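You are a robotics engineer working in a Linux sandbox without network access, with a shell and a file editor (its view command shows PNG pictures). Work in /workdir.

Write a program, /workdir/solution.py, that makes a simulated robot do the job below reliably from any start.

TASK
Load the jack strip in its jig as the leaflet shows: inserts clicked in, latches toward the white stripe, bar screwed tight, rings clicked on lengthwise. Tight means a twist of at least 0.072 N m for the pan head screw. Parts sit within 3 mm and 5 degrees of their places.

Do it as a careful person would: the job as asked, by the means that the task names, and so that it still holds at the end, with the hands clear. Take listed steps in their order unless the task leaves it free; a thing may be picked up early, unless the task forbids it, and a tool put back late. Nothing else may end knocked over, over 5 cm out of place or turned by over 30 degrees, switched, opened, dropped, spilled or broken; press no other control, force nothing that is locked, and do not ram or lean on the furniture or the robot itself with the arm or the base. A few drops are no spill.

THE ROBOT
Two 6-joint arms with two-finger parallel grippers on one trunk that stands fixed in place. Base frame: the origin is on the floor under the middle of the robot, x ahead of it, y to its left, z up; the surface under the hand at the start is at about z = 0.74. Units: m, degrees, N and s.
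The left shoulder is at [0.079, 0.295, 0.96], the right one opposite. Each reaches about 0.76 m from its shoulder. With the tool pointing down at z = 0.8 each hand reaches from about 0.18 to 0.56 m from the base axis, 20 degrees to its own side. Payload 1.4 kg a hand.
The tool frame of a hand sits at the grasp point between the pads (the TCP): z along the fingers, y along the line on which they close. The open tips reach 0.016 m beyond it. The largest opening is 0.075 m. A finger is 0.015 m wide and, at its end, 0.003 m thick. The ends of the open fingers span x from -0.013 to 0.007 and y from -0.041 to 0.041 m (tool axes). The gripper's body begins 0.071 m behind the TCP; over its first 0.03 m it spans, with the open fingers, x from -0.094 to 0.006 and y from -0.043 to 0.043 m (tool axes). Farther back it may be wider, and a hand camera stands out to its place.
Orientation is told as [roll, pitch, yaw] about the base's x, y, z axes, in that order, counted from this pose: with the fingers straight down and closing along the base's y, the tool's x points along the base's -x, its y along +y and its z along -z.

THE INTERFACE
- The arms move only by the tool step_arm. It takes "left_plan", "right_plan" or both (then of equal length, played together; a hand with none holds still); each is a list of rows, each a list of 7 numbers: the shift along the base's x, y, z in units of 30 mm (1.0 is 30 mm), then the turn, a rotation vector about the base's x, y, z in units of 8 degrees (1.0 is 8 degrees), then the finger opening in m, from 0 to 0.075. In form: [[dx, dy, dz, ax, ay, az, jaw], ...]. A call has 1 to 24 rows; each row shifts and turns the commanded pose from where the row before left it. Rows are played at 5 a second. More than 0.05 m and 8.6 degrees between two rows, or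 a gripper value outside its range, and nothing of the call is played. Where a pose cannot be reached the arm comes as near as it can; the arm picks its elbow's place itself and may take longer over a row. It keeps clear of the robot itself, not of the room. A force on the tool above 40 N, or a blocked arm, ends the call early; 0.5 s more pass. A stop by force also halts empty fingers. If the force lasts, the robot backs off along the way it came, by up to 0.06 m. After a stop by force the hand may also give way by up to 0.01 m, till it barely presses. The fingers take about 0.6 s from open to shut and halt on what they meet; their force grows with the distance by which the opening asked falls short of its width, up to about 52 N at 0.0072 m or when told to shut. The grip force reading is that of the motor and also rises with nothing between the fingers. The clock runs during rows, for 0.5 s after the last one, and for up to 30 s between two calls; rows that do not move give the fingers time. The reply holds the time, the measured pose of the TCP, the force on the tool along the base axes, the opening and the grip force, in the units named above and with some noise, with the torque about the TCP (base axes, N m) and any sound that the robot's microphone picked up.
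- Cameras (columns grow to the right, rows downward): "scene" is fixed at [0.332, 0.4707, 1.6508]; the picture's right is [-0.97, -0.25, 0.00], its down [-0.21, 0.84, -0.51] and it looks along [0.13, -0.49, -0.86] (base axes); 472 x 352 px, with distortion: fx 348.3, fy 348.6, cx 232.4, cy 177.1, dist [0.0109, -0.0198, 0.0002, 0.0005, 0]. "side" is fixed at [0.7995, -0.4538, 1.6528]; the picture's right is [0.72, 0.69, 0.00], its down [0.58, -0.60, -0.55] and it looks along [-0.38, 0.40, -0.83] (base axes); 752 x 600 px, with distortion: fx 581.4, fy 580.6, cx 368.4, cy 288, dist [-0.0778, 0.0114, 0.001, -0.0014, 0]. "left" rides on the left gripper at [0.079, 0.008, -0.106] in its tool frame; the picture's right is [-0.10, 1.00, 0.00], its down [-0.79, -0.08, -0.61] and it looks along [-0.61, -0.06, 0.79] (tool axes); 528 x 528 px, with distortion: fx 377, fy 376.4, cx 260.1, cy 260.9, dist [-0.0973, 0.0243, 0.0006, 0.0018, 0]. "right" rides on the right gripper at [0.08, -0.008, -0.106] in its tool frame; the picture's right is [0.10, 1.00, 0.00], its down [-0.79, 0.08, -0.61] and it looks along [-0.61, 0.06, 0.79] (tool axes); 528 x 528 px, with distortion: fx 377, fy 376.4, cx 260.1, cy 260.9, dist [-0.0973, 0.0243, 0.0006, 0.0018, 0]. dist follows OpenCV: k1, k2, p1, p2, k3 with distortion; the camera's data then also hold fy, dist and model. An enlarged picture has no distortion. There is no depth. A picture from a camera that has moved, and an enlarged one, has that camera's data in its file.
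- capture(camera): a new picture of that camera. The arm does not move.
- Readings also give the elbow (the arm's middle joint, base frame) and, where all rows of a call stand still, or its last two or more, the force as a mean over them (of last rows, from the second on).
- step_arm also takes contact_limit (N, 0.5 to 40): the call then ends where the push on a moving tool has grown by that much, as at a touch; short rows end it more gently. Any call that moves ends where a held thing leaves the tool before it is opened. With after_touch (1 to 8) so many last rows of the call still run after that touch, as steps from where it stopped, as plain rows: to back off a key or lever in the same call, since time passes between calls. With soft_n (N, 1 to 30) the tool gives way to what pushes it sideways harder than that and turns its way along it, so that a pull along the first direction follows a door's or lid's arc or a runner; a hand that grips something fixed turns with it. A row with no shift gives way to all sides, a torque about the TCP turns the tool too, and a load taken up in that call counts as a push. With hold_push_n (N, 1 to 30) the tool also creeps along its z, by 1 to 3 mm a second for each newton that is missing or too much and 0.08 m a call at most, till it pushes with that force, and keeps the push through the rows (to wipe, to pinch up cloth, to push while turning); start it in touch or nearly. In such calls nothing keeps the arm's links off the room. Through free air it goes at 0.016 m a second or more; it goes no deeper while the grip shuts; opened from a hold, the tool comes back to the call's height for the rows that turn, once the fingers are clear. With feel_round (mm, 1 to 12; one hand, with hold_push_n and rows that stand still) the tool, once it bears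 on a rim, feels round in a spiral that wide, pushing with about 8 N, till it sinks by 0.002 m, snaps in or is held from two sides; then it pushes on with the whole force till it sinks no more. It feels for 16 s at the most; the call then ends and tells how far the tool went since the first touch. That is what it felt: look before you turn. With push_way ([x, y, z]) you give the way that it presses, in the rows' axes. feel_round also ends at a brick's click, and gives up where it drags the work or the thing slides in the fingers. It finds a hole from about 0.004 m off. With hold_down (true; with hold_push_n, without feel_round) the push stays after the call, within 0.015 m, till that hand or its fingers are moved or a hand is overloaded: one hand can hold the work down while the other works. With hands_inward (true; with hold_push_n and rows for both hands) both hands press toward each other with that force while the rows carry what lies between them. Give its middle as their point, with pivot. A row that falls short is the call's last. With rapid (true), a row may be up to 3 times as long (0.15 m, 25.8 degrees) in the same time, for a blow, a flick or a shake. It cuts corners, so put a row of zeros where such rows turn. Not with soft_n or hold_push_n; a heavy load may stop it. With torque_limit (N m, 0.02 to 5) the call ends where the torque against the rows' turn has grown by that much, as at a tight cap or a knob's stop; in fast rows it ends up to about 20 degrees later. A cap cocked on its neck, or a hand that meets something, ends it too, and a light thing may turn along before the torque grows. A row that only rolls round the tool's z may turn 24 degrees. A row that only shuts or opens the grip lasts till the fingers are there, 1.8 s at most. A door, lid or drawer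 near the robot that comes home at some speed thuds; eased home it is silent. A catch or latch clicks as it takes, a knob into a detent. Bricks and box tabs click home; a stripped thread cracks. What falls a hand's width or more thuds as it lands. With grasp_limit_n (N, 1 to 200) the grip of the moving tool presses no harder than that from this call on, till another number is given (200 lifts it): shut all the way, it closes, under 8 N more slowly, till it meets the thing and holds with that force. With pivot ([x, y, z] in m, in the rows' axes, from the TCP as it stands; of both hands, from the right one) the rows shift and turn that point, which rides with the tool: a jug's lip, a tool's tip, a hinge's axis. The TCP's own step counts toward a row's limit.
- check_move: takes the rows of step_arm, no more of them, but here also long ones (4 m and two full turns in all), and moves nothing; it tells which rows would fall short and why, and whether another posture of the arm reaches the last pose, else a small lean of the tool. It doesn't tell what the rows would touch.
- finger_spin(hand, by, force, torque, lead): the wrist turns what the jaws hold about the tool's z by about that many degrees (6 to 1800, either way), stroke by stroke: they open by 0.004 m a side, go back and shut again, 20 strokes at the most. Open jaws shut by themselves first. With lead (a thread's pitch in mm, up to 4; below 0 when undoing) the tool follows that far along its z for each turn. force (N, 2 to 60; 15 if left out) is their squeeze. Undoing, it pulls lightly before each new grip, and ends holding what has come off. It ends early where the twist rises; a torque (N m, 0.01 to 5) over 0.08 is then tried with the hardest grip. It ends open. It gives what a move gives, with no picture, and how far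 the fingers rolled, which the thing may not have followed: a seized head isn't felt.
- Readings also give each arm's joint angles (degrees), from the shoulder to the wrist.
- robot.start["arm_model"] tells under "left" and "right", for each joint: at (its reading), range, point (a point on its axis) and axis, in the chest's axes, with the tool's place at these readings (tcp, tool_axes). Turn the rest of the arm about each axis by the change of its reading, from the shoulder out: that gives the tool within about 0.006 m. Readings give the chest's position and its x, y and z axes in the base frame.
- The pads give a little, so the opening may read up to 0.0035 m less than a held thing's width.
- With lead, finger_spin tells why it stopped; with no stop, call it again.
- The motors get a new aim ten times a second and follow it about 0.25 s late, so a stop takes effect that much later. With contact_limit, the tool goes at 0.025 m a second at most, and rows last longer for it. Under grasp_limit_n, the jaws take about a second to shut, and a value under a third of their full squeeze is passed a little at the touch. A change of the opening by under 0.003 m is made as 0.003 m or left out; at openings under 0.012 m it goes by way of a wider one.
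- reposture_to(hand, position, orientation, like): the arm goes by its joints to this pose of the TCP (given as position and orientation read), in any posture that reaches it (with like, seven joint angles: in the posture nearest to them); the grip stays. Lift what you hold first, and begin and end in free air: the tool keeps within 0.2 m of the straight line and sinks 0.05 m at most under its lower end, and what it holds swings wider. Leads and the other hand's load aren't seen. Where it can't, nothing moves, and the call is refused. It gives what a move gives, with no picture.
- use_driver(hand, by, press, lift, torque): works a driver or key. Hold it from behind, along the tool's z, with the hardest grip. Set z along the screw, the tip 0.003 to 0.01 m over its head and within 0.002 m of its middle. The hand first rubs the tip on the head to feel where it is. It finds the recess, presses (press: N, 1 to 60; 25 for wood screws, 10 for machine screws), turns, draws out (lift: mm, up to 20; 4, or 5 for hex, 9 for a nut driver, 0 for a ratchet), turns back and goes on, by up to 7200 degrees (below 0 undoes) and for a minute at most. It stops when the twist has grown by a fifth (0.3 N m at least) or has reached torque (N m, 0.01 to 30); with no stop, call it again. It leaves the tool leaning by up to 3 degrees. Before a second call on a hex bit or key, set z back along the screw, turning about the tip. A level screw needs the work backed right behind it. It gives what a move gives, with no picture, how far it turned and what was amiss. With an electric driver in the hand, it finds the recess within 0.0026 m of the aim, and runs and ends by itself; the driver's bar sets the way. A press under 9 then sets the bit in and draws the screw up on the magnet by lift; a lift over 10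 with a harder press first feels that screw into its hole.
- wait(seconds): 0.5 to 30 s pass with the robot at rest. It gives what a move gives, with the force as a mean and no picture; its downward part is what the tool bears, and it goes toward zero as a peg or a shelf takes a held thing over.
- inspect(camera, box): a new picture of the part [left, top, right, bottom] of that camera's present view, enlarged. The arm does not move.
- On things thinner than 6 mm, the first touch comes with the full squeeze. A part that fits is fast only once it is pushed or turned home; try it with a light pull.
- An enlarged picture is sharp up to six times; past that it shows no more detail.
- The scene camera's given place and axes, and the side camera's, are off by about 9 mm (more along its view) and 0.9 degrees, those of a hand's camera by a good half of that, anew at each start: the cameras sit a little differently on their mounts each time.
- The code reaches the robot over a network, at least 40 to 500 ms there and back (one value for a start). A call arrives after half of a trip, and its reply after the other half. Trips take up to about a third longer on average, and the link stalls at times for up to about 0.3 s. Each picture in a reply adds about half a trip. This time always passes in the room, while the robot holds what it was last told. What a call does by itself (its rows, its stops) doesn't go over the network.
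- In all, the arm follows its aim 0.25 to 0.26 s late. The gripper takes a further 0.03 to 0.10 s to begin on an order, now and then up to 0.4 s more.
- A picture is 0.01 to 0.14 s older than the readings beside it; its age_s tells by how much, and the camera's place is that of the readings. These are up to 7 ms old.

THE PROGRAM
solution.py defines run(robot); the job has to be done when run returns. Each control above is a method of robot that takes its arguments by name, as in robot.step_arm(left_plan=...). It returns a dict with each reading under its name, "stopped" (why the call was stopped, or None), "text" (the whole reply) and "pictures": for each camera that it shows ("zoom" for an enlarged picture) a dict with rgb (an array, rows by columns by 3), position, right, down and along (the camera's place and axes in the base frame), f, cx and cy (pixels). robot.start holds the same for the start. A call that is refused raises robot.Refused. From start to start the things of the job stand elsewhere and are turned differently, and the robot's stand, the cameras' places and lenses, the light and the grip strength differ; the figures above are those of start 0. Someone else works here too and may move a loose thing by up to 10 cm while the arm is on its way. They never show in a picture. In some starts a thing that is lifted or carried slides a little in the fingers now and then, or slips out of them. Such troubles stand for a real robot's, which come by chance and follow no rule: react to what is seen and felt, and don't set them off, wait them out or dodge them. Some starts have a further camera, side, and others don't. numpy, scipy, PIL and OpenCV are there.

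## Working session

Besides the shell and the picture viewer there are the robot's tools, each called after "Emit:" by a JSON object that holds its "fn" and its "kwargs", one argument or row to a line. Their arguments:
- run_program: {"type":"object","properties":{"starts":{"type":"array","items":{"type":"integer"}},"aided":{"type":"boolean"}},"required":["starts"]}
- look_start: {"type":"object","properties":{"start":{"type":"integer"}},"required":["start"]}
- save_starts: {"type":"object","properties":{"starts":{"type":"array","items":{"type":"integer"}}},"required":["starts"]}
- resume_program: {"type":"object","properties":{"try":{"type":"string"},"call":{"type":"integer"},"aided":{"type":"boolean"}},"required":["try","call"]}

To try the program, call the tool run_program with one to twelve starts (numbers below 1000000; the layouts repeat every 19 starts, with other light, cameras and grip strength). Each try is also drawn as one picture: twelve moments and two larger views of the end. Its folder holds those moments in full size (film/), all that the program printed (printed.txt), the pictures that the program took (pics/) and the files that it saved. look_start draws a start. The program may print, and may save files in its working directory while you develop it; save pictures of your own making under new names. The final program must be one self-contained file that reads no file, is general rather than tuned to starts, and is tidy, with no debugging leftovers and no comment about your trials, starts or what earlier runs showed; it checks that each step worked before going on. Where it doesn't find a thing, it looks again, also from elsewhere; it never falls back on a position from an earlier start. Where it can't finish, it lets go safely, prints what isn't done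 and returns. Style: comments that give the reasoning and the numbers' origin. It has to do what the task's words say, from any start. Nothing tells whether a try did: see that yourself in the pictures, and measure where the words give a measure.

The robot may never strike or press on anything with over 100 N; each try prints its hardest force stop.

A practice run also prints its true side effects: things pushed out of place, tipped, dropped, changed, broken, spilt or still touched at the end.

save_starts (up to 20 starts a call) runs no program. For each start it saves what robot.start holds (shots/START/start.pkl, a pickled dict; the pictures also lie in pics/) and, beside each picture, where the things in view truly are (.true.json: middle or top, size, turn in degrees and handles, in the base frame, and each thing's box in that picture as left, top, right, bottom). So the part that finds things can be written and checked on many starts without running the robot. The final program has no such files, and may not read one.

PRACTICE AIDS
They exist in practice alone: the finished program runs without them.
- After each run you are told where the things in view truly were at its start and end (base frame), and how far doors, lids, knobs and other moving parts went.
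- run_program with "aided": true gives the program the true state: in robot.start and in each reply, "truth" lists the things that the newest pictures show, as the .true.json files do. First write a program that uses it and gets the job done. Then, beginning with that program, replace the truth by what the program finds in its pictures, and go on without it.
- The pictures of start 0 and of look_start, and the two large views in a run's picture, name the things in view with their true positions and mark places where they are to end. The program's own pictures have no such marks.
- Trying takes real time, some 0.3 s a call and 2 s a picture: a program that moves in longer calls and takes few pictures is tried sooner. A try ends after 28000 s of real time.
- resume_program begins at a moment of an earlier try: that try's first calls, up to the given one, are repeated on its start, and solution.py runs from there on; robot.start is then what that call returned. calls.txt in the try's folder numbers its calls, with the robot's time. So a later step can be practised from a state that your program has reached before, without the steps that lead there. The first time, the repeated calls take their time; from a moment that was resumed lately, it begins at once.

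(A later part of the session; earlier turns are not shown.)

```bash
cd /workdir && cat src/50_arm.py src/60_ground.py src/80_plans.py
```

```text
# ---------------------------------------------------------------------------
# The arms. The world's frame is the strip's: each arm learns from pictures of
# the strip where it stands and how far its readings are off.
# ---------------------------------------------------------------------------

TABLE = -28 * MM                # the jig holds the plate this far above the table
TABLE_IN_BASE = 0.74            # from the robot's description
JOINTS = [0, 1, 3, 4, 5, 6]     # the third of the seven angles belongs to no joint
ROW_UNITS = spread(30, 8)
LAG = spread((9, 9, 13), 2)     # a tool that trails its aim by more is held up by something


class Trouble(Exception):
    """A step did not work."""


def squared(frame):
    """A frame whose axes were given with few digits, made square again."""
    return pose(turn(turn_vector(frame[:3, :3])), frame[:3, 3])


def camera_frame(data):
    return squared(pose(np.array([data["right"], data["down"], data["along"]]).T, data["position"]))


def damped(step):
    """Joints that stick and slip make small steps twice as long, so the first 2 mm and 0.6 degrees count half."""
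    return step - np.clip(step, -spread(2, 0.6), spread(2, 0.6)) / 2


class Chain:
    """An arm's joints as the robot describes them. Works on stacks of postures and frames."""

    def __init__(self, start, side):
        model = start["arm_model"][side]
        chest = pose(np.array(start["chest axes"]).T, start["chest position"])
        self.zero = np.radians(model["at"])[JOINTS]
        self.limits = np.radians(model["range"])[JOINTS].T
        self.limits[0, 2] = np.radians(29)   # with a straighter elbow the arm shakes by a centimetre
        self.tool = squared(chest @ pose(np.array(model["tool_axes"]).T, model["tcp"]))
        self.points = carry(chest, model["point"])[JOINTS]
        self.axes = unit(np.array(model["axis"])[JOINTS] @ chest[:3, :3].T)
        self.twists = np.zeros((6, 4, 4))
        self.twists[:, :3, :3] = np.cross(np.eye(3), self.axes[:, None])
        self.twists[:, :3, 3] = np.cross(self.points, self.axes)

    def forward(self, angles):
        """The tool's frames and their Jacobians."""
        frames, axes, points = np.tile(np.eye(4), (len(angles), 1, 1)), [], []
        for twist, axis, point, angle in zip(self.twists, self.axes, self.points, (angles - self.zero).T):
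            axes.append(frames[:, :3, :3] @ axis)
            points.append(frames[:, :3, :3] @ point + frames[:, :3, 3])
            angle = angle[:, None, None]
            frames = frames @ (np.eye(4) + np.sin(angle) * twist + (1 - np.cos(angle)) * (twist @ twist))
        frames = frames @ self.tool
        columns = np.concatenate([np.cross(axes, frames[:, :3, 3] - np.array(points)), axes], -1)
        return frames, np.moveaxis(columns, 0, -1)

    def solve(self, goals, limits):
        """The postures within limits that come nearest to the goals, and whether they reach them."""
        angles = np.tile(np.radians([0.0, 30, 80, 60, 90, 0]), (len(goals), 1))   # hand down, elbow up
        scale = np.array([1, 1, 1, 0.2, 0.2, 0.2])   # a radian counts as the hand's length
        open_ = np.arange(len(goals))
        for _ in range(24):
            if not len(open_):
                break
            now = angles[open_]
            frames, jacobians = self.forward(now)
            misses = (gap(goals[open_], frames) * scale)[..., None]
            slopes = np.swapaxes(jacobians, 1, 2) * scale
            # Damping that grows with the miss keeps the search calm where a goal is out of reach.
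            damping = (1e-5 + 0.05 * (misses ** 2).sum(1, keepdims=True)) * np.eye(6)
            for _ in range(2):   # the second time without the joints that would pass their limits
                steps = np.linalg.solve(slopes @ np.swapaxes(slopes, 1, 2) + damping, slopes @ misses)[..., 0]
                slopes *= np.where(steps > 0, now < limits[1], now > limits[0])[..., None]
            steps *= np.minimum(1, 0.5 / (np.abs(steps).max(1, keepdims=True) + 1e-12))
            angles[open_] = np.clip(now + steps, *limits)
            open_ = open_[np.linalg.norm(misses, axis=(1, 2)) > 0.03 * MM]
        return angles, ~np.isin(np.arange(len(goals)), open_)


class Arm:
    # What is unknown about an arm, with spreads that add up to the errors in the robot's description:
    # the strip's pose in the base frame, the zeros of the joints, and the camera's seat on the hand.
    DOUBTS = np.r_[spread((1000, 1000, 10), (0.4, 0.4, 1000)),
                   np.radians([0.5, 0.5, 0.5, 4, 2, 3]), spread(5, 0.4)]

    def __init__(self, robot, side):
        self.robot, self.side = robot, side
        self.outward = 1 if side == "left" else -1
        self.chain = Chain(robot.start, side)
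        self._note(robot.start)
        self.command, self.jaw = self.reading, WIDE_OPEN
        self.clicked = False
        self.lens = robot.start["pictures"][side]
        self.given_mount = inverse(self.reading) @ camera_frame(self.lens)
        self.sightings, self.finger_sighting = [], None
        self.expected = np.r_[0, 0, TABLE_IN_BASE - TABLE, np.zeros(15)]
        self._assume(self.expected)

    # --- where the hand truly is

    def _assume(self, errors):
        self.errors = errors
        self.stand = inverse(stepped(pose(turn(errors[5] * Z)), np.r_[errors[:5], 0]))
        self.offsets = errors[6:12]
        self.mount = stepped(self.given_mount, errors[12:])

    def _angles(self, read_frame):
        return self.chain.solve(read_frame[None], self.chain.limits + [[-0.3], [0.3]])[0][0]   # soft joints overshoot

    def placed(self, angles):
        """The true tool frames for postures as the motors read them."""
        return self.stand @ self.chain.forward(angles + self.offsets)[0]

    def postures(self, frames):
        """Motor angles for true tool frames, and the degrees left to the nearest limit (below 0: no way)."""
        angles, reached = self.chain.solve(inverse(self.stand) @ np.array(frames), self.chain.limits + self.offsets)
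        angles = angles - self.offsets
        slack = np.minimum(angles - self.chain.limits[0], self.chain.limits[1] - angles).min(1)
        return angles, np.where(reached, np.degrees(slack), -90)

    def reaches(self, frames, slack):
        return (self.postures(frames)[1] > slack).all()

    @property
    def tool(self):
        return self.placed(self._angles(self.reading)[None])[0]

    @property
    def aim(self):
        """Where the tool would be if the soft joints followed their command exactly."""
        return self.placed(self._angles(self.command)[None])[0]

    def anchor(self, error=None):
        """Takes out an error that a picture has shown at this posture; with none, goes back to the calibration."""
        if error is None:
            self._assume(self.errors)
        else:
            self.stand = inverse(error) @ self.stand

    def learn_fingers(self, picture, fit):
        self.finger_sighting = inverse(picture.camera) @ fit.frame
        self._calibrate()

    def learn_strip(self, picture, fit):
        # Play in the joints leaves about 0.7 mm and 0.13 degrees that no calibration explains.
        covariance = np.linalg.inv(fit.weight + np.eye(6)) + np.diag(spread(0.7, 0.13) ** 2)
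        self.sightings.append((self._angles(self.reading), inverse(picture.camera) @ fit.frame,
                               np.linalg.inv(np.linalg.cholesky(covariance))))
        if len(self.sightings) == 1:
            strip = inverse(self.stand) @ fit.frame
            self.errors = np.r_[strip[:3, 3], 0, 0, np.arctan2(strip[1, 0], strip[0, 0]), self.errors[6:]]
        self._calibrate()

    def _calibrate(self):
        def misses(errors):
            self._assume(errors)
            parts = [(errors - self.expected) / self.DOUBTS]
            if self.finger_sighting is not None:   # the fingers are fitted to about 0.3 mm
                parts.append((self.mount @ self.finger_sighting)[:3, 3] / (0.3 * MM))
            if self.sightings:
                angles, strips, scales = map(np.array, zip(*self.sightings))
                parts.append(scales @ gap(self.placed(angles) @ self.mount @ strips, np.eye(4))[..., None])
            return np.concatenate([part.ravel() for part in parts])

        self._assume(least_squares(misses, self.errors, loss="soft_l1", f_scale=2, max_nfev=40).x)
        log('calib', self.side, len(self.sightings), self.errors[:6] * U, np.degrees(self.offsets), self.errors[12:] * U, 'worst', np.abs(misses(self.errors)).max().round(1))  #DEV

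    # --- moving

    def _note(self, reply):
        rotation = Rotation.from_euler("xyz", reply[f"{self.side}_orientation"], degrees=True).as_matrix()
        self.reading = pose(rotation @ FINGERS_DOWN, reply[f"{self.side}_position"])
        self.opening = reply[f"{self.side}_opening"]
        self.force = np.array(reply[f"{self.side}_contact_force"])
        self.reply = reply

    def play(self, angles, jaw=None, jaw_after=0, pace=40, rest=0, **options):
        """Moves through postures, at most pace mm a row; a new opening holds after so many rows.
        Tells whether it got to the end."""
        old_jaw, self.jaw = self.jaw, self.jaw if jaw is None else float(np.clip(jaw, 0, WIDE_OPEN))
        rows, angles = [], np.clip(angles, *self.chain.limits)
        # A stretched arm swings its elbow far for a short step, and then shakes: a degree counts as 5 mm.
        swings = np.degrees(abs(np.diff(angles, axis=0, prepend=[self._angles(self.command)]))[:, :3].max(1))
        for frame, swing in zip(self.chain.forward(angles)[0], swings):
            step = gap(frame, self.command)
            length = max(np.linalg.norm(step[:3]) / MM, 5 * swing)
            count = int(max(length / pace, np.linalg.norm(step[3:] / ROW_UNITS[3:]))) + 1
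            rows += [[*(step / count / ROW_UNITS).tolist(), self.jaw]] * count
            self.command = frame
        rows += [[0.0] * 6 + [self.jaw]] * rest
        rows[:jaw_after] = [row[:6] + [old_jaw] for row in rows[:jaw_after]]
        for first in range(0, len(rows), 24):
            self._note(self.robot.step_arm(**{f"{self.side}_plan": rows[first:first + 24]}, **options))
            self.clicked |= "snap" in self.reply["text"]
            trace(self, len(rows), options)  #DEV
            if self.reply["stopped"] or "out of reach" in self.reply["text"]:
                self.command = self.reading   # a call that ends early leaves the command where the tool is
                return False
        return True

    def move(self, frame, **options):
        """Aims the tool at a true frame, along a straight line."""
        return self.play(self.postures([frame])[0], **options)

    def correct(self, frame, **options):
        """Changes the aim by what the tool lacks to a frame."""
        aim = stepped(self.aim, damped(gap(frame, self.tool)))
        return self.move(stepped(frame, np.clip(gap(aim, frame), -LAG, LAG)), **options)

    def settle(self, frame, within, tries=6):
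        """Corrects till the tool is within so many millimetres of a frame, along its own axes."""
        for _ in range(tries):
            if (abs(carry(inverse(frame), self.tool[:3, 3])) < np.multiply(within, MM)).all():
                break
            self.correct(frame, pace=5)

    def rise(self, height, **options):
        return self.move(shift(z=height) @ self.aim, **options)

    def feel_in(self, force):
        """Feels round for a hole below and pushes home. The robot then leaves its command where the
        tool has got to, or, if it found nothing, 5 mm lower."""
        unfinished = self.move(self.aim, rest=10, hold_push_n=force, push_way=[0, 0, -1], feel_round=3)
        self.command = shift(z=-5 * MM * unfinished) @ self.reading

    def reset_aim(self):
        """Rows only add to the robot's command; this sets it. For use in free air."""
        position, orientation, like = (self.reply[f"{self.side}_{name}"]
                                       for name in ("position", "orientation", "joint angles"))
        self._note(self.reply)
        with contextlib.suppress(self.robot.Refused):   # at the very end of its reach the old command has to do
            reply = self.robot.reposture_to(hand=self.side, position=position, orientation=orientation, like=like)
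            self.command = self.reading
            self._note(reply)
            trace(self, 0, 'reset')  #DEV

    def grip(self, jaw, **options):
        return self.move(self.aim, jaw=jaw, **options)

    # --- looking

    def look(self, point=None, width=None, past_fingers=True):
        """A picture about width metres wide at a point, or of the whole view."""
        box = [0, 0, *(np.array(self.lens["rgb"].shape[1::-1]) - 1)]
        if point is not None:
            seen = carry(inverse(self.tool @ self.mount), point)
            flat = seen[:2] / seen[2]
            flat *= 1 + self.lens["dist"][0] * min(flat @ flat, 1)
            half = np.clip(width / seen[2] * self.lens["f"], box[2] / 6, box[2]) / 2   # sharp up to six times
            middle = np.clip(flat * self.lens["f"] + (self.lens["cx"], self.lens["cy"]), half, np.array(box[2:]) - half)
            box = [*(middle - half), *(middle + half)]
        data = self.robot.inspect(camera=self.side, box=[int(round(edge)) for edge in box])["pictures"]["zoom"]
        self.reading = camera_frame(data) @ inverse(self.given_mount)   # the arm may have crept since
        tool = self.tool
        blinds = [(make_hand(self.opening), tool)] if past_fingers else []
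        return numbered(self, data, Picture(data, tool @ self.mount, blinds))  #DEV
        return Picture(data, tool @ self.mount, blinds)


# ---------------------------------------------------------------------------
# Room to move: a map of how high things stand
# ---------------------------------------------------------------------------

class Thing:
    def __init__(self, kind, frame):
        self.kind, self.shape, self.frame = kind, SHAPES[kind], frame
        self.base = None      # the strip or holder that it sits in
        self.sure = 0.0       # evidence that an insert's latch is on the side that its frame says
        self.askew = False    # it leans on something
        self.done = False

    def __iter__(self):
        return iter((self.shape, self.frame))

    @property
    def middle(self):
        return carry(self.frame, self.shape.middle)


class Ground:
    """The height of what stands on the bench, in cells of a millimetre."""

    CORNER, CELLS = np.array([-0.35, -0.6]), (650, 1200)

    def __init__(self, things, clutter=None):
        self.heights = np.full(self.CELLS, TABLE, np.float32)
        if clutter is not None:
            self.heights[clutter] += 32 * MM   # as thick as a screwdriver's handle
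        pieces = [carry(frame, piece.points) for shape, frame in things for piece in shape.pieces]
        known = np.full(self.CELLS, TABLE, np.float32)
        for corners in sorted(pieces, key=lambda corners: corners[:, 2].max()):
            cv2.fillConvexPoly(known, cv2.convexHull(np.stack(self.cells(corners)[::-1], -1)), corners[:, 2].max())
        self.heights = np.maximum(self.heights, known)
        self.widened = {}

    @classmethod
    def cells(cls, points):
        cells = np.clip(((points[..., :2] - cls.CORNER) / MM).round(), 0, np.array(cls.CELLS) - 1).astype(np.int32)
        return cells[..., 0], cells[..., 1]

    def within(self, margin):
        """The greatest height within margin millimetres of each cell."""
        if margin not in self.widened:
            disc = cv2.getStructuringElement(cv2.MORPH_ELLIPSE, (2 * margin + 1,) * 2)
            self.widened[margin] = cv2.dilate(self.heights, disc)
        return self.widened[margin]

    def room(self, frames, points, margins):
        """For each margin (mm) and frame: how far the points, carried by it, stay above what is near."""
        rooms = []
        for batch in np.array_split(np.asarray(frames, np.float32), len(frames) // 200 + 1):
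            carried = points.astype(np.float32) @ np.swapaxes(batch[:, :3, :3], 1, 2) + batch[:, None, :3, 3]
            cells = self.cells(carried)
            rooms.append([(carried[..., 2] - self.within(margin)[cells]).min(1) for margin in margins])
        return np.hstack(rooms)

    def roomiest(self, spots):
        """Of some spots, those farthest from anything first."""
        free = cv2.distanceTransform((self.heights < TABLE + MM).astype(np.uint8), cv2.DIST_L2, 3)
        return spots[np.argsort(-np.minimum(free[self.cells(spots)], 80), kind="stable")]


def hand_cloud(arm, *openings):
    """Points on the fingers at these openings, on the gripper's body and on the camera."""
    points = [Shape([Piece(block((-94, 6), (-45, 45), (-101, -50)), "black")]).cloud(12 * MM),
              carry(arm.mount, block((-15, 15), (-15, 15), (-25, 5)) * MM)]
    for opening in openings:
        pieces, half = finger_pieces(opening + 1.5 * MM, "black"), opening / MM / 2
        # Behind its pad a finger has a heel that touches things sooner than its looks suggest.
        pads = [Piece(block(xs, (s * half, s * (half + 3.5)), zs), "black")
                for xs, zs in (((-8, 7), (10.5, PAD)), ((-16, 7), (2, 10.5))) for s in (-1, 1)]
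        points += [Shape(pads + pieces[:2]).cloud(2.5 * MM), Shape(pieces[2:]).cloud(7 * MM)]
    points = np.vstack(points)
    return points[np.unique((points / MM).round(), axis=0, return_index=True)[1]]


def yaw_of(tool):
    return heading(tool @ pose(FINGERS_DOWN))


def facing(yaw, tilt):
    """The tool's frame at orientation [0, tilt, yaw]. A tilt below 0 lowers the camera."""
    return spin(Z, yaw) @ spin(Y, tilt) @ pose(FINGERS_DOWN)


# ---------------------------------------------------------------------------
# Planning: which hand takes a thing, how, and where it sets it down
# ---------------------------------------------------------------------------

HOVER = 25 * MM   # a hand takes its close looks from this far above where it grips or lets go
REGRIP = 8.0      # what setting a thing down on its way costs, in the units of Grips.costs


def grip_sites(kind):
    """A point of the thing, the hand's yaws, the width there, the point's x and z in the tool's frame, a cost."""
    if kind == "bar":   # held anywhere but at its middle, it droops
        return [((0, 0, 7), (90,), 16.1, (0, 12), 0)]
    if kind == "ring":
        return [((0, 0, 30), (0,), 12, (0, 10), 0), ((0, 0, 22), (90,), 30, (0, 12), 4)]
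    if kind == "screw":   # the jaws spit out a head that is less than 3 mm inside the pads' edges
        places = ((0, 10), 0), ((2.5, 11.2), 1), ((-3, 11.2), 1), ((0, 12), 4), ((3.3, 12.4), 7), ((-4, 12.4), 7)
        return [((0, 0, SCREW_SHANK + 2), (0,), 9, place, cost) for place, cost in places]
    if kind == "white":
        return [((0, 0, 28.5), (0, 90, 180, -90), 9.4, (0, 12), 1),
                ((0, 0, 15), (90, -90), 21, (0, 12), 0), ((0, 0, 15), (0, 180), 16.4, (0, 12), 0)]
    top = INSERT_TOPS[kind]
    return [((0, 0, top - 5), (90, -90), 21, (0, 12), 0), ((0, 0, top - 2.5), (90, -90), 21, (0, 12), 2.5),
            ((0, 0, top - 8), (0, 180), 16.4, (0, 12), 0)]


class Grips:
    """All the ways in which a hand can hold one kind of thing."""

    def __init__(self, kind):
        ways = [(shift(*np.multiply(point, MM)) @ facing(yaw, tilt) @ shift(-x * MM, 0, -z * MM), width * MM, cost)
                for point, yaws, width, (x, z), cost in grip_sites(kind)
                for yaw in yaws for tilt in range(-180, 180, 5)]
        if kind == "bar":   # on its side or its back it is taken by its top 4 mm, so that it can be stood on an edge
            ways += [(inverse(rest) @ shift(z=TABLE + (height - 4) * MM) @ facing(yaw, tilt) @ shift(z=-PAD * MM),
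                      width * MM, -1)
                     for rest, (height, width) in zip(resting(kind)[1:], itertools.permutations((16, BAR_HEIGHT)))
                     for yaw in (90, -90) for tilt in range(-40, 41, 5)]
        self.frames, self.widths, self.dislikes = map(np.array, zip(*ways))
        symmetry = {"bar": 180, "ring": 180, "screw": 15}.get(kind, 360)
        self.alike = np.array([spin(Z, yaw) for yaw in range(0, 360, symmetry)])
        self.headroom = HOVER   # the arm has to reach this much higher too

    def only(self, frame, width):
        """The one grip in which the thing is held now. It is a little off the planned one, so less has to do."""
        grips = copy.copy(self)
        grips.frames, grips.widths, grips.dislikes = frame[None], np.array([width]), np.zeros(1)
        grips.headroom = HOVER / 2
        return grips

    def costs(self, arm, ground, frames, spare):
        """For each frame of the thing and each grip: the cost, and the tool's frame. The jaws open spare a side."""
        tools = np.array(frames)[:, None, None] @ self.alike @ self.frames[:, None]
        lean = np.degrees(np.arccos(np.clip(-tools[..., 2, 2], -1, 1)))
        costs = np.where((lean < 62) & (abs(tools[..., 2, 1]) < 0.35), (lean / 30) ** 2, np.inf)
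        costs += 30 * abs(tools[..., 2, 1])
        # From low down the camera sees glare, and tells distances along the bench badly.
        elevation = np.degrees(np.arcsin(tools[..., 2, :3] @ unit(arm.mount[:3, 3])))
        costs += (np.maximum(25 - elevation, 0) / 7) ** 2
        for rise in (0, self.headroom):
            open_ = np.isfinite(costs)
            if open_.any():
                slack = arm.postures(shift(z=rise) @ tools[open_])[1]
                strain = (np.maximum(12 - slack, 0) / 6) ** 2 + (np.maximum(8 - slack, 0) / 2.5) ** 2
                costs[open_] += np.where(slack > 1, strain, np.inf)
        for width in np.unique(self.widths):
            open_ = np.isfinite(costs) & (self.widths == width)[:, None]
            if open_.any():
                rooms = ground.room(tools[open_], hand_cloud(arm, width - MM, width + 2 * spare), [0, 2, 5]) / MM
                costs[open_] += np.where(rooms[0] > -4, (2, 0.4, 0.15) @ np.clip(-rooms, 0, 8), np.inf)
        best = costs.argmin(-1)
        return costs.min(-1), np.take_along_axis(tools, best[..., None, None, None], 2)[:, :, 0]


GRIPS = {kind: Grips(kind) for kind in (*INSERT_TOPS, "bar", "ring", "screw")}
ROOMY, SNUG = 6 * MM, 3 * MM   # how far each jaw stands off a thing on the table, and in the strip


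class Route:
    """The cheapest way to get a thing to its seat, if need be by way of stops where it is gripped anew."""

    def __init__(self, arms, ground, kind, seat, stops):
        self.arms, self.ground, self.grips, self.shape = arms, ground, GRIPS[kind], SHAPES[kind]
        self.seat, self.stops = seat, list(stops)
        seating = [self.grips.costs(arm, ground, [seat], SNUG)[0][0] for arm in arms]
        self.onward = 2 * np.array(seating) + self.grips.dislikes   # by arm and grip; the seat matters most
        if self.stops:
            stopping = np.stack([self.grips.costs(arm, ground, stops, ROOMY)[0] for arm in arms], 1)
            for _ in range(3):
                self.from_stops = (stopping + self.onward).min((1, 2)) + REGRIP
                by_stops = (stopping + self.from_stops[:, None, None]).min(0) + self.grips.dislikes
                self.onward = np.minimum(self.onward, by_stops)

    def taking(self, frame):
        """Cost, arm, tool frame and width of the best grip on the thing where it lies."""
        # Far from the strip a thing may seem to lie some millimetres too low, and the table with it.
        sunk = shift(z=min(carry(frame, self.shape.points)[:, 2].min() - TABLE, 0))
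        choices = []
        for arm, onward in zip(self.arms, self.onward):
            costs, tools = self.grips.costs(arm, self.ground, [inverse(sunk) @ frame], ROOMY)
            costs = costs[0] + onward
            choices.append((costs.min(), arm, sunk @ tools[0, costs.argmin()], self.grips.widths[costs.argmin()]))
        return min(choices, key=lambda choice: choice[0])

    def leaving(self, arm, hold, width, regrip):
        """The cost and the frame of the best place for a thing that is held so, and whether that is its seat."""
        grips = self.grips.only(inverse(hold), width)
        costs, tools = grips.costs(arm, self.ground, [self.seat], SNUG)
        choices = [(np.inf if regrip else 2 * costs[0, 0], tools[0, 0] @ hold, True)]
        if self.stops:
            costs, tools = grips.costs(arm, self.ground, self.stops, ROOMY)
            costs = costs[:, 0] + np.minimum(self.from_stops, 1000)
            choices.append((costs.min(), tools[costs.argmin(), 0] @ hold, False))
        log('leaving', [c[0] for c in choices])  #DEV
        return min(choices, key=lambda choice: choice[0])
```

```bash
cd /workdir && cat src/70_bench.py && cat src/95_run.py src/05_dev.py
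```

```text
# ---------------------------------------------------------------------------
# The bench: getting about, calibrating and finding things
# ---------------------------------------------------------------------------

FAINT, GOOD, CLEAR = 0.35, 0.42, 0.55    # right fits score 0.5 to 0.8, wrong ones mostly under 0.35


def convincing(fit, thing):
    """A shiny screw mirrors what is round it, which wipes out part of its outline."""
    return fit.score > (0.33 if thing.kind == "screw" else GOOD)


def at_rest(mm, degrees, askew=False):
    """How loose a thing at rest is: it may be shifted and turned, but lying flat it has a known tilt."""
    return spread(mm, 10) if askew else spread(mm, (0.6, 0.6, degrees))


def grounded(frame, shape):
    """A frame raised or lowered till the shape touches the table."""
    return shift(z=TABLE - carry(frame, shape.points)[:, 2].min()) @ frame


def resting(kind):
    """The frames in which a thing can rest with its middle over the origin, the usual one first."""
    turns = [np.eye(4), spin(X, 90), spin(X, -90), spin(Y, 90), spin(Y, -90), spin(X, 180)]
    turns = {"bar": [np.eye(4), spin(Y, 90), spin(Y, 180)], "ring": turns[1::2],
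             "screw": [spin(X, 79), spin(X, 180)]}.get(kind, turns)   # a screw lies on its head's rim and its tip
    frames = []
    for frame in turns[:1 if kind in HOLDERS else None]:
        corners = carry(frame, SHAPES[kind].points)
        middle = (corners.min(0) + corners.max(0)) / 2
        frames.append(grounded(shift(*-middle) @ frame, SHAPES[kind]))
    return frames


def dropped(ground, shape, turns, eye, point):
    """For each turn, the frame of a shape as low on the line from an eye through a point as the ground allows."""
    line = eye + np.outer((TABLE + np.arange(0, 0.1, MM) - eye[2]) / (point - eye)[2], point - eye)
    moves, cloud, frames = np.array([shift(*place) for place in line]), shape.cloud(4 * MM), []
    for frame in turns:
        along = moves @ pose(frame[:3, :3]) @ shift(*-shape.middle)
        frames.append(along[(ground.room(along, cloud, [0])[0] > -MM / 2).argmax()])
    return frames


def eased(first, second, degrees):
    """Postures from one to another, on average so many degrees apart, that start and end slowly."""
    count = int(np.degrees(abs(second - first).max()) / degrees) + 2
    return first + np.outer(1 - np.cos(np.linspace(0, np.pi, count + 1)[1:]), second - first) / 2


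def side_on(arm, point):
    """The tool's frame in which the camera sees a point from the arm's side, with the fingers 0.25 m from it."""
    sight = carry(arm.mount, 0.4 * unit(np.array([0, -0.12, 1])))
    return shift(*point) @ facing(-50 * arm.outward, -25) @ shift(*-sight)


class Bench:
    def __init__(self, robot):
        self.arms = [Arm(robot, side) for side in ("left", "right")]
        self.mishaps = (Trouble, robot.Refused)
        self.strip = Thing("strip", np.eye(4))
        self.things = [self.strip]
        self.clutter = None       # cells of the ground that hold something unknown, or were never seen
        self.table_colour = {}
        self.swings = itertools.cycle((0, 30, -30))   # each sweep looks from other sides than the last
        self.busy = None          # the arm that is over the bench; the other one waits at its side
        self.watcher = None       # the other arm, while it has come out to look on
        self.held = None          # the thing in the busy hand
        self.lost = None          # a thing that was not where it should be
        self.hold, self.width = None, None   # its frame in the tool's, and its width between the pads

    def others(self, *things):
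        return [thing for thing in self.things if thing not in things]

    def ground(self, *without):
        return Ground(self.others(self.held, *without), self.clutter)

    # --- getting about

    def go(self, arm, goal=None, jaw=None):
        """Up, across by the joints (a straight line could leave the arm's reach), and down to a frame.
        With no frame, to the arm's waiting place at its side."""
        arm.anchor()
        if goal is None:
            goal = arm.stand @ shift(0.22, 0.45 * arm.outward, 0.95) @ facing(30 * arm.outward, 0)
        points, ground = hand_cloud(arm, arm.opening, arm.opening if jaw is None else jaw), self.ground()
        laden = self.held and arm is self.busy
        if laden:
            points = np.vstack([points, carry(self.hold, self.held.shape.cloud(5 * MM))])
        corners = np.array([arm.aim, arm.aim, goal, goal])
        for height in corners[:, 2, 3].min() + np.arange(0, 0.2, 0.01):
            corners[1:3, 2, 3] = np.maximum(corners[1:3, 2, 3], height)
            postures = arm.postures(corners)[0]
            if ground.room(arm.placed(eased(*postures[1:3], 1)), points, [10]).min() > 20 * MM:
                break
        log('travel', arm.side, 'height', height * 1e3)  #DEV
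        # The soft arm swings a centimetre off its way when it is fast, so it pauses at corners and comes down slowly.
        way = np.vstack([[*eased(first, second, degrees), second]
                         for first, second, degrees in zip(postures, postures[1:], (2.5, 5, 1))])
        if not arm.play(way, jaw=jaw, pace=30 if laden else 40):
            raise Trouble(f"the {arm.side} arm was stopped on its way")

    def travel(self, arm, goal=None, jaw=None):
        """Makes an arm the busy one, with the other out of its way, and takes it to a frame."""
        if self.watcher:
            self.go(self.watcher)
            self.watcher = None
        if self.busy not in (None, arm):
            self.go(self.busy)
        self.busy = arm
        self.go(arm, goal, jaw)

    def park(self, arm):
        self.travel(arm)
        self.busy = None

    def watch(self, point):
        """Brings the idle hand's camera to bear on a point. Returns that arm."""
        if not self.watcher:
            self.watcher = self.arms[self.busy is self.arms[0]]
            self.go(self.watcher, side_on(self.watcher, point), WIDE_OPEN)
        return self.watcher

    def vantage(self, arm, point, distance, yaw=None, tilt=0):
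        """Goes where the camera sees a point from above, in the half of its view that the fingers leave free."""
        choices = list(itertools.product(range(-120, 121, 15), range(-40, 11, 10)))
        sight = carry(arm.mount, distance * unit(np.array([0, -0.33, 1])))
        frames = [shift(*point) @ pose(arm.stand[:3, :3]) @ facing(*choice) @ shift(*-sight) for choice in choices]
        slack = arm.postures(frames)[1]
        yaws, tilts = np.transpose(choices)
        costs = abs(tilts - tilt) + (0.1 * abs(yaws) if yaw is None else abs(yaws - yaw)) + 1000 * (slack < 6)
        if costs.min() > 1000:
            return False
        self.travel(arm, frames[costs.argmin()])
        return True

    # --- calibrating

    def calibrate(self):
        for arm in self.arms:
            self.park(arm)
        for arm in self.arms:
            self.find_fingers(arm)
            self.find_strip(arm)
            # Turning the hand far both ways tells the wrist's errors from the camera's.
            for yaw, along, distance in ((-90, 0.02, 0.22), (-40, 0.0, 0.3), (30, 0.09, 0.22), (100, 0.06, 0.24)):
                point = along * arm.outward * Y
                if self.vantage(arm, point, distance, yaw * arm.outward):
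                    self.sight_strip(arm, arm.look(point, 0.24), [np.eye(4)])
            if len(arm.sightings) < 3:
                raise Trouble(f"the {arm.side} camera can't make out the strip")

    def find_fingers(self, arm):
        """The fingers show how the camera sits on the hand. They stand out best against bare table."""
        for x, y in ((0.3, 0.5), (0.3, 0.1), (0.45, 0.55)):
            self.travel(arm, arm.stand @ shift(x, y * arm.outward, 0.88) @ facing(0, 10), jaw=WIDE_OPEN)
            picture, tool = arm.look(arm.tool[:3, 3], 0.16, past_fingers=False), arm.tool
            guesses = [shift(*depth * MM * unit(tool[:3, 3] - picture.eye)) @ tool for depth in (-12, -6, 0, 6, 12)]
            fit = best_fit(picture, SHAPES["fingers"], guesses, 60, spread(6, 0.4))
            noted('fingers', picture, 'fingers', fit.frame, fit.score)  #DEV
            if fit.score > GOOD:
                return arm.learn_fingers(picture, fit)
        raise Trouble(f"the {arm.side} camera can't make out its fingers")

    def find_strip(self, arm):
        """The jig is the one big wooden thing on the bench."""
        for x, y in ((0.5, 0.0), (0.38, 0.0), (0.6, 0.0), (0.5, 0.2), (0.5, -0.1)):
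            if not self.vantage(arm, carry(arm.stand, (x, y * arm.outward, TABLE_IN_BASE)), 0.38, 0):
                continue
            picture = arm.look()
            self.table_colour[arm] = np.median(picture.rgb[~silhouette(picture, picture.blinds, 10)], axis=0)
            wood = paint_masks(picture, self.table_colour[arm])["wood"]
            for middle, length, _, bearing in blobs(picture, wood, -15 * MM):
                guesses = [shift(*middle[:2]) @ spin(Z, bearing + side) for side in (90, -90)]
                if length > 200 and self.sight_strip(arm, arm.look(middle, 0.32), guesses):
                    return
        raise Trouble("the strip is nowhere to be seen")

    def sight_strip(self, arm, picture, guesses):
        shape, loose = self.strip.shape, spread(20, 5)
        fit = best_fit(picture, shape, guesses, 40, loose)
        # A fit that is off by one port or by half a turn still looks fair, so those rivals get their chance.
        rivals = [fit.frame @ spin(Z, yaw) @ shift(y=ports * PITCH * MM)
                  for yaw in ((0,) if arm.sightings else (0, 180)) for ports in (-1, 0, 1)]
        fit = max((Fit(picture, shape, rival, loose, reaches=(12, 6, 3)) for rival in rivals),
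                  key=lambda fit: fit.score)
        noted('sight', picture, 'strip', fit.frame, fit.score)  #DEV
        if fit.score > 0.5:
            arm.learn_strip(picture, fit)
        return fit.score > 0.5

    # --- finding things

    def missing(self, kind):
        if kind in HOLDERS:
            return self.missing(HOLDERS[kind][0]) and all(thing.kind != kind for thing in self.things)
        return sum(thing.kind == kind for thing in self.things) < COUNTS[kind]

    def sweep(self):
        """Takes each camera over its half of the bench, from the front and from the sides. Yields the arm."""
        stations = [(x, 0.24, 0) for x in (0.32, 0.47, 0.62)] + [(0.47, 0.06, 90), (0.5, 0.4, 90), (0.5, 0.24, -90)]
        swing = next(self.swings)
        for arm in sorted(self.arms, key=lambda arm: arm is not self.busy):
            for x, y, yaw in stations:
                point = carry(arm.stand, (x, y * arm.outward, TABLE_IN_BASE))
                if self.vantage(arm, point, 0.36, (yaw + swing) * arm.outward):
                    yield arm

    def circle(self, point):
        """Takes the nearer camera round a point. Yields the arm."""
        arm = self.arms[int(point[1] < 0)]
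        for yaw in (0, 105, -75):
            if self.vantage(arm, point * (1, 1, 0), 0.28, yaw * arm.outward):
                yield arm

    def survey(self):
        """Finds anew all that is not on the strip, and maps what else stands about."""
        self.things = [thing for thing in self.things if self.strip in (thing, thing.base)]
        views = []
        for arm in self.sweep():
            picture = arm.look()
            log('scan p%d' % picture.number)  #DEV
            for kind in ("blue", "red", "green", "yellow", *HOLDERS, "bar", "white"):   # the plainest colours first
                for patch in self.patches(arm, picture, kind, PAINTS):
                    if self.missing(kind):
                        self.identify(arm, arm.look(patch[0], SHAPES[kind].size + 0.07), kind, patch, False)
            views.append((picture, paint_masks(picture, self.table_colour[arm])["table"]))
        self.map_clutter(views)

    def search(self, kind, stations):
        """Yields what looks like a thing that has strayed. It may lie any way round, and on top of other things."""
        shape = SHAPES[kind]
        alike = (shape.paint, "unknown", *ALIKE.get(shape.paint, ()))
        for arm in stations:
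            for middle, _, _ in self.patches(arm, arm.look(), kind, alike)[:4]:
                self.vantage(arm, middle, 0.18 + shape.size / 2, yaw_of(arm.tool))
                picture = arm.look(middle, shape.size + 0.09)
                for patch in self.patches(arm, picture, kind, alike)[:2]:
                    thing = self.identify(arm, picture, kind, patch, True)
                    if thing:
                        yield thing

    def patches(self, arm, picture, kind, paints):
        """The blobs of a kind's colour that these paints on known things don't account for, the likeliest first."""
        shape, found = SHAPES[kind], []
        margin = int(picture.span(picture.places(picture.size / 2, TABLE), 2 * MM)) + 2
        known = silhouette(picture, self.things + picture.blinds, margin, paints)
        fresh = paint_masks(picture, self.table_colour[arm])[shape.paint] & ~known
        # A small thing may be seen end-on or across its diagonal; of a long one, an end may be hidden.
        shortest, longest = np.multiply((0.4, 1.9) if shape.size < 0.05 else (0.5, 1.2), shape.size / MM)
        for middle, length, width, bearing in blobs(picture, fresh, TABLE + 10 * MM):
            ahead = carry(inverse(arm.stand), middle)[0]
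            if shortest < length < longest and np.linalg.norm(middle - picture.eye) < 0.47 and 0.2 < ahead < 0.76:
                found.append((-width, (middle, length, bearing)))
        return [patch for _, patch in sorted(found, key=lambda pair: pair[0])]

    def identify(self, arm, picture, kind, patch, fallen):
        """Tries a kind's shape on a patch: in its usual pose, then in the others, and if fallen, in any at all."""
        (middle, length, bearing), shape = patch, SHAPES[kind]
        rests, ground = resting(kind), Ground(self.things if fallen else [])
        yaws, middles = range(0, 360, 15), [middle]
        if shape.size > 0.05:   # a long patch tells the bearing, but may be cut short at either end
            spare = (shape.pieces[0].radius if kind in HOLDERS else shape.size / 2) - length / 2 * MM
            yaws, middles = [bearing + 90], [middle + carry(spin(Z, bearing), side * spare * X) for side in (-1, 0, 1)]
        families = [[spin(Z, yaw) @ rest for rest in some for yaw in yaws] for some in (rests[:1], rests[1:]) if some]
        if fallen and shape.size < 0.05:
            families.append([pose(matrix) for matrix in Rotation.random(900, random_state=0).as_matrix()])
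        choices = []
        for rank, turns in enumerate(families):
            guesses = [guess for point in middles for guess in dropped(ground, shape, turns, picture.eye, point)]
            loose = at_rest(5, 15, rank == 2)
            fit = best_fit(picture, shape, guesses, picture.span(middle, 12 * MM), loose, self.things, 3 + 3 * rank)
            choices.append((fit.score - 0.05 * rank, rank, fit))   # the more poses are tried, the luckier the best
            # Steel stands out so little that the bar never fits clearly.
            if fit.score > (GOOD if kind == "bar" else CLEAR) or (fit.score < GOOD and not fallen):
                break
        _, rank, fit = max(choices, key=lambda choice: choice[0])
        thing = self.adopt(arm, picture, kind, fit, GOOD + 0.03 * rank)
        if thing:
            thing.askew = rank == 2
        if thing and kind in HOLDERS:
            self.read_holder(arm, picture, thing)
        return thing

    def read_holder(self, arm, picture, holder):
        """A holder has two holes, 50 mm apart. The two kinds look alike but for what stands in them."""
        kind, depth = HOLDERS[holder.kind]
        for guess in (holder.frame @ shift(0, y * MM, -depth * MM) for y in (-25, 25)):
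            fit = best_fit(picture, SHAPES[kind], [guess, guess @ spin(Z, 90)], picture.span(guess[:3, 3], 4 * MM),
                           at_rest(1, 10), self.things)
            thing = self.missing(kind) and self.adopt(arm, picture, kind, fit, GOOD)
            if thing:
                thing.base = holder
        if self.things[-1] is holder:
            self.things.pop()

    def adopt(self, arm, picture, kind, fit, least):
        """Adds a thing to those known if it fits the picture well enough in shape and in colour."""
        thing = Thing(kind, fit.frame)
        pixels = np.argwhere(silhouette(picture, [thing], 0))[::7]
        rays = picture.rays(pixels[:, ::-1])
        own, rest = (cast_all(things, picture.eye, rays)[0] for things in ([thing], self.things + picture.blinds))
        painted = paint_masks(picture, self.table_colour[arm])[thing.shape.paint][tuple(pixels[own < rest].T)].sum()
        noted('adopt', picture, kind, fit.frame, fit.score, self.things, share=painted / (len(pixels) + 1))  #DEV
        twice = any(np.linalg.norm(other.middle - thing.middle) < 0.45 * thing.shape.size
                    for other in self.things if other.kind == kind)
        # Any corner at a picture's edge would match the little that shows of a shape there.
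        shown = picture.holds(picture.pixels(carry(fit.frame, thing.shape.points))).mean()
        if fit.score > least and painted > 0.3 * len(pixels) and shown > 0.4 and not twice:
            self.things.append(thing)
            self.check_latch(picture, thing)
            return thing

    def check_latch(self, picture, thing):
        """An insert's two ends differ only by the latch and two cut corners: weigh those edges."""
        if thing.kind not in INSERT_TOPS:
            return
        totals = []
        for frame in (thing.frame, thing.frame @ spin(Z, 180)):
            outline = Outline(picture, thing.shape, frame, self.others(thing), spacing=3)
            offsets, evidence = outline.profiles(picture, 4)
            support = (evidence * np.exp(-0.5 * (offsets / 1.5) ** 2)).max(1)
            totals.append((support - np.where(outline.border, 0.25, 0.08)).sum() / len(support) * 100)
        thing.sure += totals[0] - totals[1]
        noted('latch', picture, thing.kind, thing.frame, totals[0] - totals[1], self.others(thing))  #DEV
        if thing.sure < 0:
            thing.frame, thing.sure = thing.frame @ spin(Z, 180), -thing.sure

    def map_clutter(self, views):
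        """A spot is free if, from anywhere, the table or a known thing shows behind a point 12 mm above it."""
        cells = np.moveaxis(np.indices(Ground.CELLS), 0, -1)[::2, ::2] * MM + Ground.CORNER
        points = np.dstack([cells, np.full(cells.shape[:2], TABLE + 12 * MM)])
        free = np.zeros(cells.shape[:2], bool)
        for picture, table in views:
            clear = (table | silhouette(picture, self.things, 5)) & ~silhouette(picture, picture.blinds, 5)
            pixels = picture.pixels(points)
            inside = picture.holds(pixels)
            free[inside] |= clear[tuple(pixels[inside].round().astype(int).T[::-1])]
        clutter = cv2.morphologyEx((~free).astype(np.uint8), cv2.MORPH_OPEN, np.ones((3, 3)))
        self.clutter = np.kron(clutter, np.ones((2, 2))) > 0
        cv2.imwrite('ground.png', ((self.ground().heights[::-1, ::-1] - TABLE) * 4000 + 30).clip(0, 255).astype(np.uint8))  #DEV


def run(robot):
    robot = Recorder(robot)  #DEV
    job = Job(robot)
    undone = [step.name for step in leaflet()] + ["the last check that the strip lies in its jig"]
    try:
        job.calibrate()
        job.survey()
        for step in leaflet():
            job.install(step)
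            undone.pop(0)
        job.reseat_strip()
        undone.pop(0)
    except Exception as trouble:   # whatever it was, the hands have to let go and get clear
        print(trouble)
        import traceback; traceback.print_exc(file=__import__('sys').stdout)  #DEV
    robot.save()  #DEV
    job.stand_down()
    robot.save()  #DEV
    print("Not done: " + ", ".join(undone) if undone else "All done.")
import pickle, time  #DEV
np.set_printoptions(suppress=True, linewidth=250, precision=2)  #DEV
U = np.array([1e3, 1e3, 1e3, 57.3, 57.3, 57.3])  #DEV
DEV = dict(lines=[], pics=[], fits=[], calls=[], clock=0.0, echo=False, n=0)  #DEV
def log(*a):  #DEV
    line = '%6.1f c%d ' % (DEV['clock'], len(DEV['calls'])) + ' '.join('%.2f' % x if isinstance(x, float) else str(x) for x in a)  #DEV
    DEV['lines'].append(line)  #DEV
    if DEV['echo']: print(line)  #DEV
def trace(arm, rows, options):  #DEV
    r = arm.reply  #DEV
    extra = [l for l in r['text'].split('\n') if not l.startswith(('left_', 'right_', 'chest', 'clock', 'left joints', 'right joints'))]  #DEV
    log('  mv', arm.side[0], rows, (arm.tool[:3, 3] * 1e3).round(1), 'lag', (gap(arm.reading, arm.command) * U).round(1), 'F', arm.force, 'T', r[arm.side + '_ft_torque'], 'jaw', arm.opening * 1e3, r[arm.side + '_grasp_force'], options or '', r['stopped'] or '', extra or '')  #DEV
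def numbered(arm, data, picture):  #DEV
    picture.number = len(DEV['pics'])  #DEV
    DEV['pics'].append(dict(call=len(DEV['calls']), side=arm.side, data={k: v for k, v in data.items() if k != 'rgb'}, camera=picture.camera, tool=arm.tool, opening=arm.opening))  #DEV
    return picture  #DEV
def noted(tag, picture, kind, frame, score, others=(), **more):  #DEV
    DEV['fits'].append(dict(tag=tag, pic=picture.number, kind=kind, frame=frame, score=score, others=[(t.kind, t.frame) for t in others], **more))  #DEV
    log('  fit', tag, 'p%d' % picture.number, kind, (gap(frame, np.eye(4)) * U).round(1), float(score), *[v for k, v in more.items() if isinstance(v, (float, str))])  #DEV
class Recorder:  #DEV
    def __init__(s, robot): s.robot, s.start, s.Refused = robot, robot.start, robot.Refused  #DEV
    def __getattr__(s, name):  #DEV
        def call(**k):  #DEV
            r = getattr(s.robot, name)(**k)  #DEV
            DEV['clock'] = r.get('clock') or DEV['clock']  #DEV
            DEV['calls'].append((name, k, dict(r, pictures={c: {a: b for a, b in p.items() if a != 'rgb'} for c, p in r.get('pictures', {}).items()})))  #DEV
            for t in r.get('truth') or []:  #DEV
                now = (t.get('centre'), t.get('yaw'), t.get('tilt'))  #DEV
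                if (t['name'], str(now)) not in DEV.setdefault('told', set()): DEV['told'].add((t['name'], str(now))); log('  TRUE', t['name'], *now)  #DEV
            return r  #DEV
        return call  #DEV
    def save(s):  #DEV
        open('log.txt', 'w').write('\n'.join(DEV['lines']) + '\n')  #DEV
        pickle.dump(dict(DEV, start=s.start), open('dev.pkl', 'wb'))  #DEV
```

```bash
cd /workdir && cp -r src old/src12_tip && cat dev/h7.py && cat dev/h5.py && cat src/10_geometry.py | head -80 && grep -n "def make_bar" -A28 src/30_parts.py && grep -n "def finger_pieces" -A22 src/30_parts.py
```

```text
from h5 import *
np.set_printoptions(precision=0,linewidth=220)
class Stop(Exception): pass
for s in (96,2,7,15):
    J=state('038_start%d'%s);b=[t for t in J.things if t.kind=='bar'][0];f=b.frame
    for arm,place in ((J.arms[0],shift(*f[:2,3])@spin(Z,heading(f))),(J.arms[0],shift(-0.18)@spin(Z,90)),(J.arms[0],J.free_spot(J.ground())),(J.arms[1],shift(-0.18)@spin(Z,90))):
      for rest in resting('bar')[1:]:
        b.frame=place@rest
        cost,_,tool,width=Route([arm],J.ground(b),'bar',grounded(b.frame,b.shape),[]).taking(b.frame)
        J.held,J.hold,J.width,J.busy=b,inverse(tool)@b.frame,width,arm;arm.opening=width-.001
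        def tr(arm,goal): out.append('%s bar x %.0f joints %s'%(Rotation.from_matrix(goal[:3,:3]@FINGERS_DOWN).as_euler('xyz',degrees=True).round(),(goal@J.hold)[0,3]*1e3,np.degrees(arm.postures([goal])[0][0])));raise Stop
        def pa(): out.append('ASIDE');raise Stop
        J.travel,J.put_aside,out=tr,pa,[]
        try: J.tip_bar(arm,b)
        except Stop: pass
        print(s,arm.side,'lean',round(lean(b.frame)),'cost %.1f'%cost,tilt(tool),DEV['lines'][-1][10:],out[0])
        J.held=None
from w import *
from rp import Replay,tilt
def state(name):
    c='/tmp/st_%s.pkl'%name;R=Run(name);J=Job(Replay(R))
    if not os.path.exists(c):
        J.calibrate();J.survey();pickle.dump(([a.errors for a in J.arms],[(t.kind,t.frame) for t in J.things[1:]],J.clutter),open(c,'wb'))
        J=Job(Replay(R))
    E,T,J.clutter=pickle.load(open(c,'rb'))
    for a,e in zip(J.arms,E): a._assume(e)
    J.things+=[Thing(*t) for t in T]
    return J
if __name__=='__main__':
    J=state(sys.argv[1]);print(sys.argv[1],'ok')
# ---------------------------------------------------------------------------
# Poses (4 x 4 matrices, metres)
# ---------------------------------------------------------------------------

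MM = 0.001
X, Y, Z = np.eye(3)
FINGERS_DOWN = np.diag([-1.0, 1.0, -1.0])   # tool axes at orientation [0, 0, 0]


def unit(v):
    return v / np.maximum(np.linalg.norm(v, axis=-1, keepdims=True), 1e-12)


def turn(vector):
    """Rotation matrix of a rotation vector."""
    return cv2.Rodrigues(np.asarray(vector, float))[0]


def turn_vector(matrix):
    return Rotation.from_matrix(matrix).as_rotvec()


def pose(rotation=None, position=(0, 0, 0)):
    out = np.eye(4)
    if rotation is not None:
        out[:3, :3] = rotation
    out[:3, 3] = position
    return out


def shift(x=0.0, y=0.0, z=0.0):
    return pose(None, (x, y, z))


def spin(axis, degrees):
    return pose(turn(np.radians(degrees) * np.asarray(axis)))


def inverse(frame):
    return pose(frame[:3, :3].T, -frame[:3, :3].T @ frame[:3, 3])


def carry(frame, points):
    return np.asarray(points) @ frame[:3, :3].T + frame[:3, 3]


def gap(goal, frame):
    """Shift and rotation vector, in the outer axes, that take frame to goal; also for stacks of frames."""
    rotation = goal[..., :3, :3] @ np.swapaxes(frame[..., :3, :3], -1, -2)
    return np.concatenate([goal[..., :3, 3] - frame[..., :3, 3], turn_vector(rotation)], -1)


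def stepped(frame, step):
    """The opposite of gap: frame after such a shift and rotation."""
    return pose(turn(step[3:]) @ frame[:3, :3], frame[:3, 3] + step[:3])


def angle_between(a, b):
    return np.degrees(np.arccos(np.clip(unit(a) @ unit(b), -1, 1)))


def lean(frame):
    return angle_between(frame[:3, 2], Z)


def heading(frame):
    return np.degrees(np.arctan2(frame[1, 0], frame[0, 0]))


def spread(mm, degrees):
    """Standard deviations of a pose; each part is one number or one for each axis."""
    return np.r_[np.broadcast_to(mm, 3) * MM, np.radians(np.broadcast_to(degrees, 3))]


120:def make_bar():
121-    """Origin: middle of the underside; y along the bar."""
122-    square = [(1.414 * half, z) for half, z in ((3.2, 0), (3.2, BAR_HEIGHT - 1), (4.2, BAR_HEIGHT))]
123-    round_hole = [(3.0, 0), (3.0, BAR_TAB - 0.7), (3.7, BAR_TAB)]
124-    pieces = []
125-    for s in (-1, 1):
126-        pieces += pierced((-8, 8), (s * 100, s * 119.5), (0, s * POST), round_hole, "steel", 12)
127-        pieces += pierced((-8, 8), (0, s * 100), (0, s * RING_HOLE), square, "steel", 4, 0.5)
128-        pieces.append(Piece(lathe(square[:2], 4, (0, s * RING_HOLE), 0.5), "hole"))   # its walls look dark
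129-    return Shape(pieces)
130-
131-
132-def make_ring():
133-    """Origin: tip of the peg; x along the ring."""
134-    boxes = [((-15, 15), (-6, 6), (0, 4.1)), ((-3.1, 3.1), (-3.1, 3.1), (-RING_PEG, 2))]
135-    for s in (-1, 1):
136-        boxes += [((s * 15, s * 11.05), (-6, 6), (4.1, 22.25)), ((s * 15, s * 1.55), (-6, 6), (22.25, 26.2))]
137-    return Shape([Piece(block(*box, 0.93) + RING_PEG * Z, "orange") for box in boxes])
138-
139-
140-def make_screw():
141-    """Origin: the tip."""
142-    neck, top = SCREW_SHANK, SCREW_SHANK + SCREW_HEAD
143-    return Shape([Piece(lathe([(4.56, neck), (4.56, top - 1.1), (3.65, top)], 20), "shiny"),
144-                  Piece(lathe([(RECESS, neck + 1), (RECESS, top + 0.01)], 20), "recess"),
145-                  Piece(lathe([(2.5, 1), (2.5, neck + 1)]), "shiny"),
146-                  Piece(lathe([(1.75, 0), (2.1, 1)]), "shiny")])
147-
148-
155:def finger_pieces(opening, paint):
156-    """In the tool's frame. The side toward the camera is straight, the back slopes at 45 degrees."""
157-    def section(up, thick, back_thick, inset=0.0):
158-        inner, z = opening / MM / 2 - 0.76 + 0.066 * up, FINGERTIP - up
159-        front, back = 7.0 - 0.033 * up - inset, -5.1 - 1.0 * up
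160-        return [(front, inner, z), (front, inner + thick - 0.7, z), (front - 0.7, inner + thick, z),
161-                (back, inner, z), (back, inner + back_thick, z)]
162-
163-    knee = section(24.1, 6.7, 5)
164-    halves = section(0, 3.1, 3.1, 0.5) + section(0.5, 3.6, 3.6) + knee, knee + section(66, 22.6, 10)
165-    return [Piece(np.multiply(half, (1, s, 1)), paint) for half in halves for s in (-1, 1)]
166-
167-
168-def make_hand(opening):
169-    """What the hand hides from its own camera."""
170-    body = Piece(block((-94, 6), (-90, 90), (-101, -50)), "unknown")
171-    return Shape(finger_pieces(opening, "unknown") + [body])
172-
173-
174-SHAPES = {colour: make_insert(colour) for colour in INSERT_TOPS}
175-SHAPES.update({"jig": make_jig(), "plate": make_plate(), "bar": make_bar(), "ring": make_ring(), "screw": make_screw(),
176-               "ring holder": make_holder(18.4, 9, 10, 14), "screw holder": make_holder(17, 11, 15.5, 17),
177-               "fingers": Shape(finger_pieces(WIDE_OPEN, "black"))})
```

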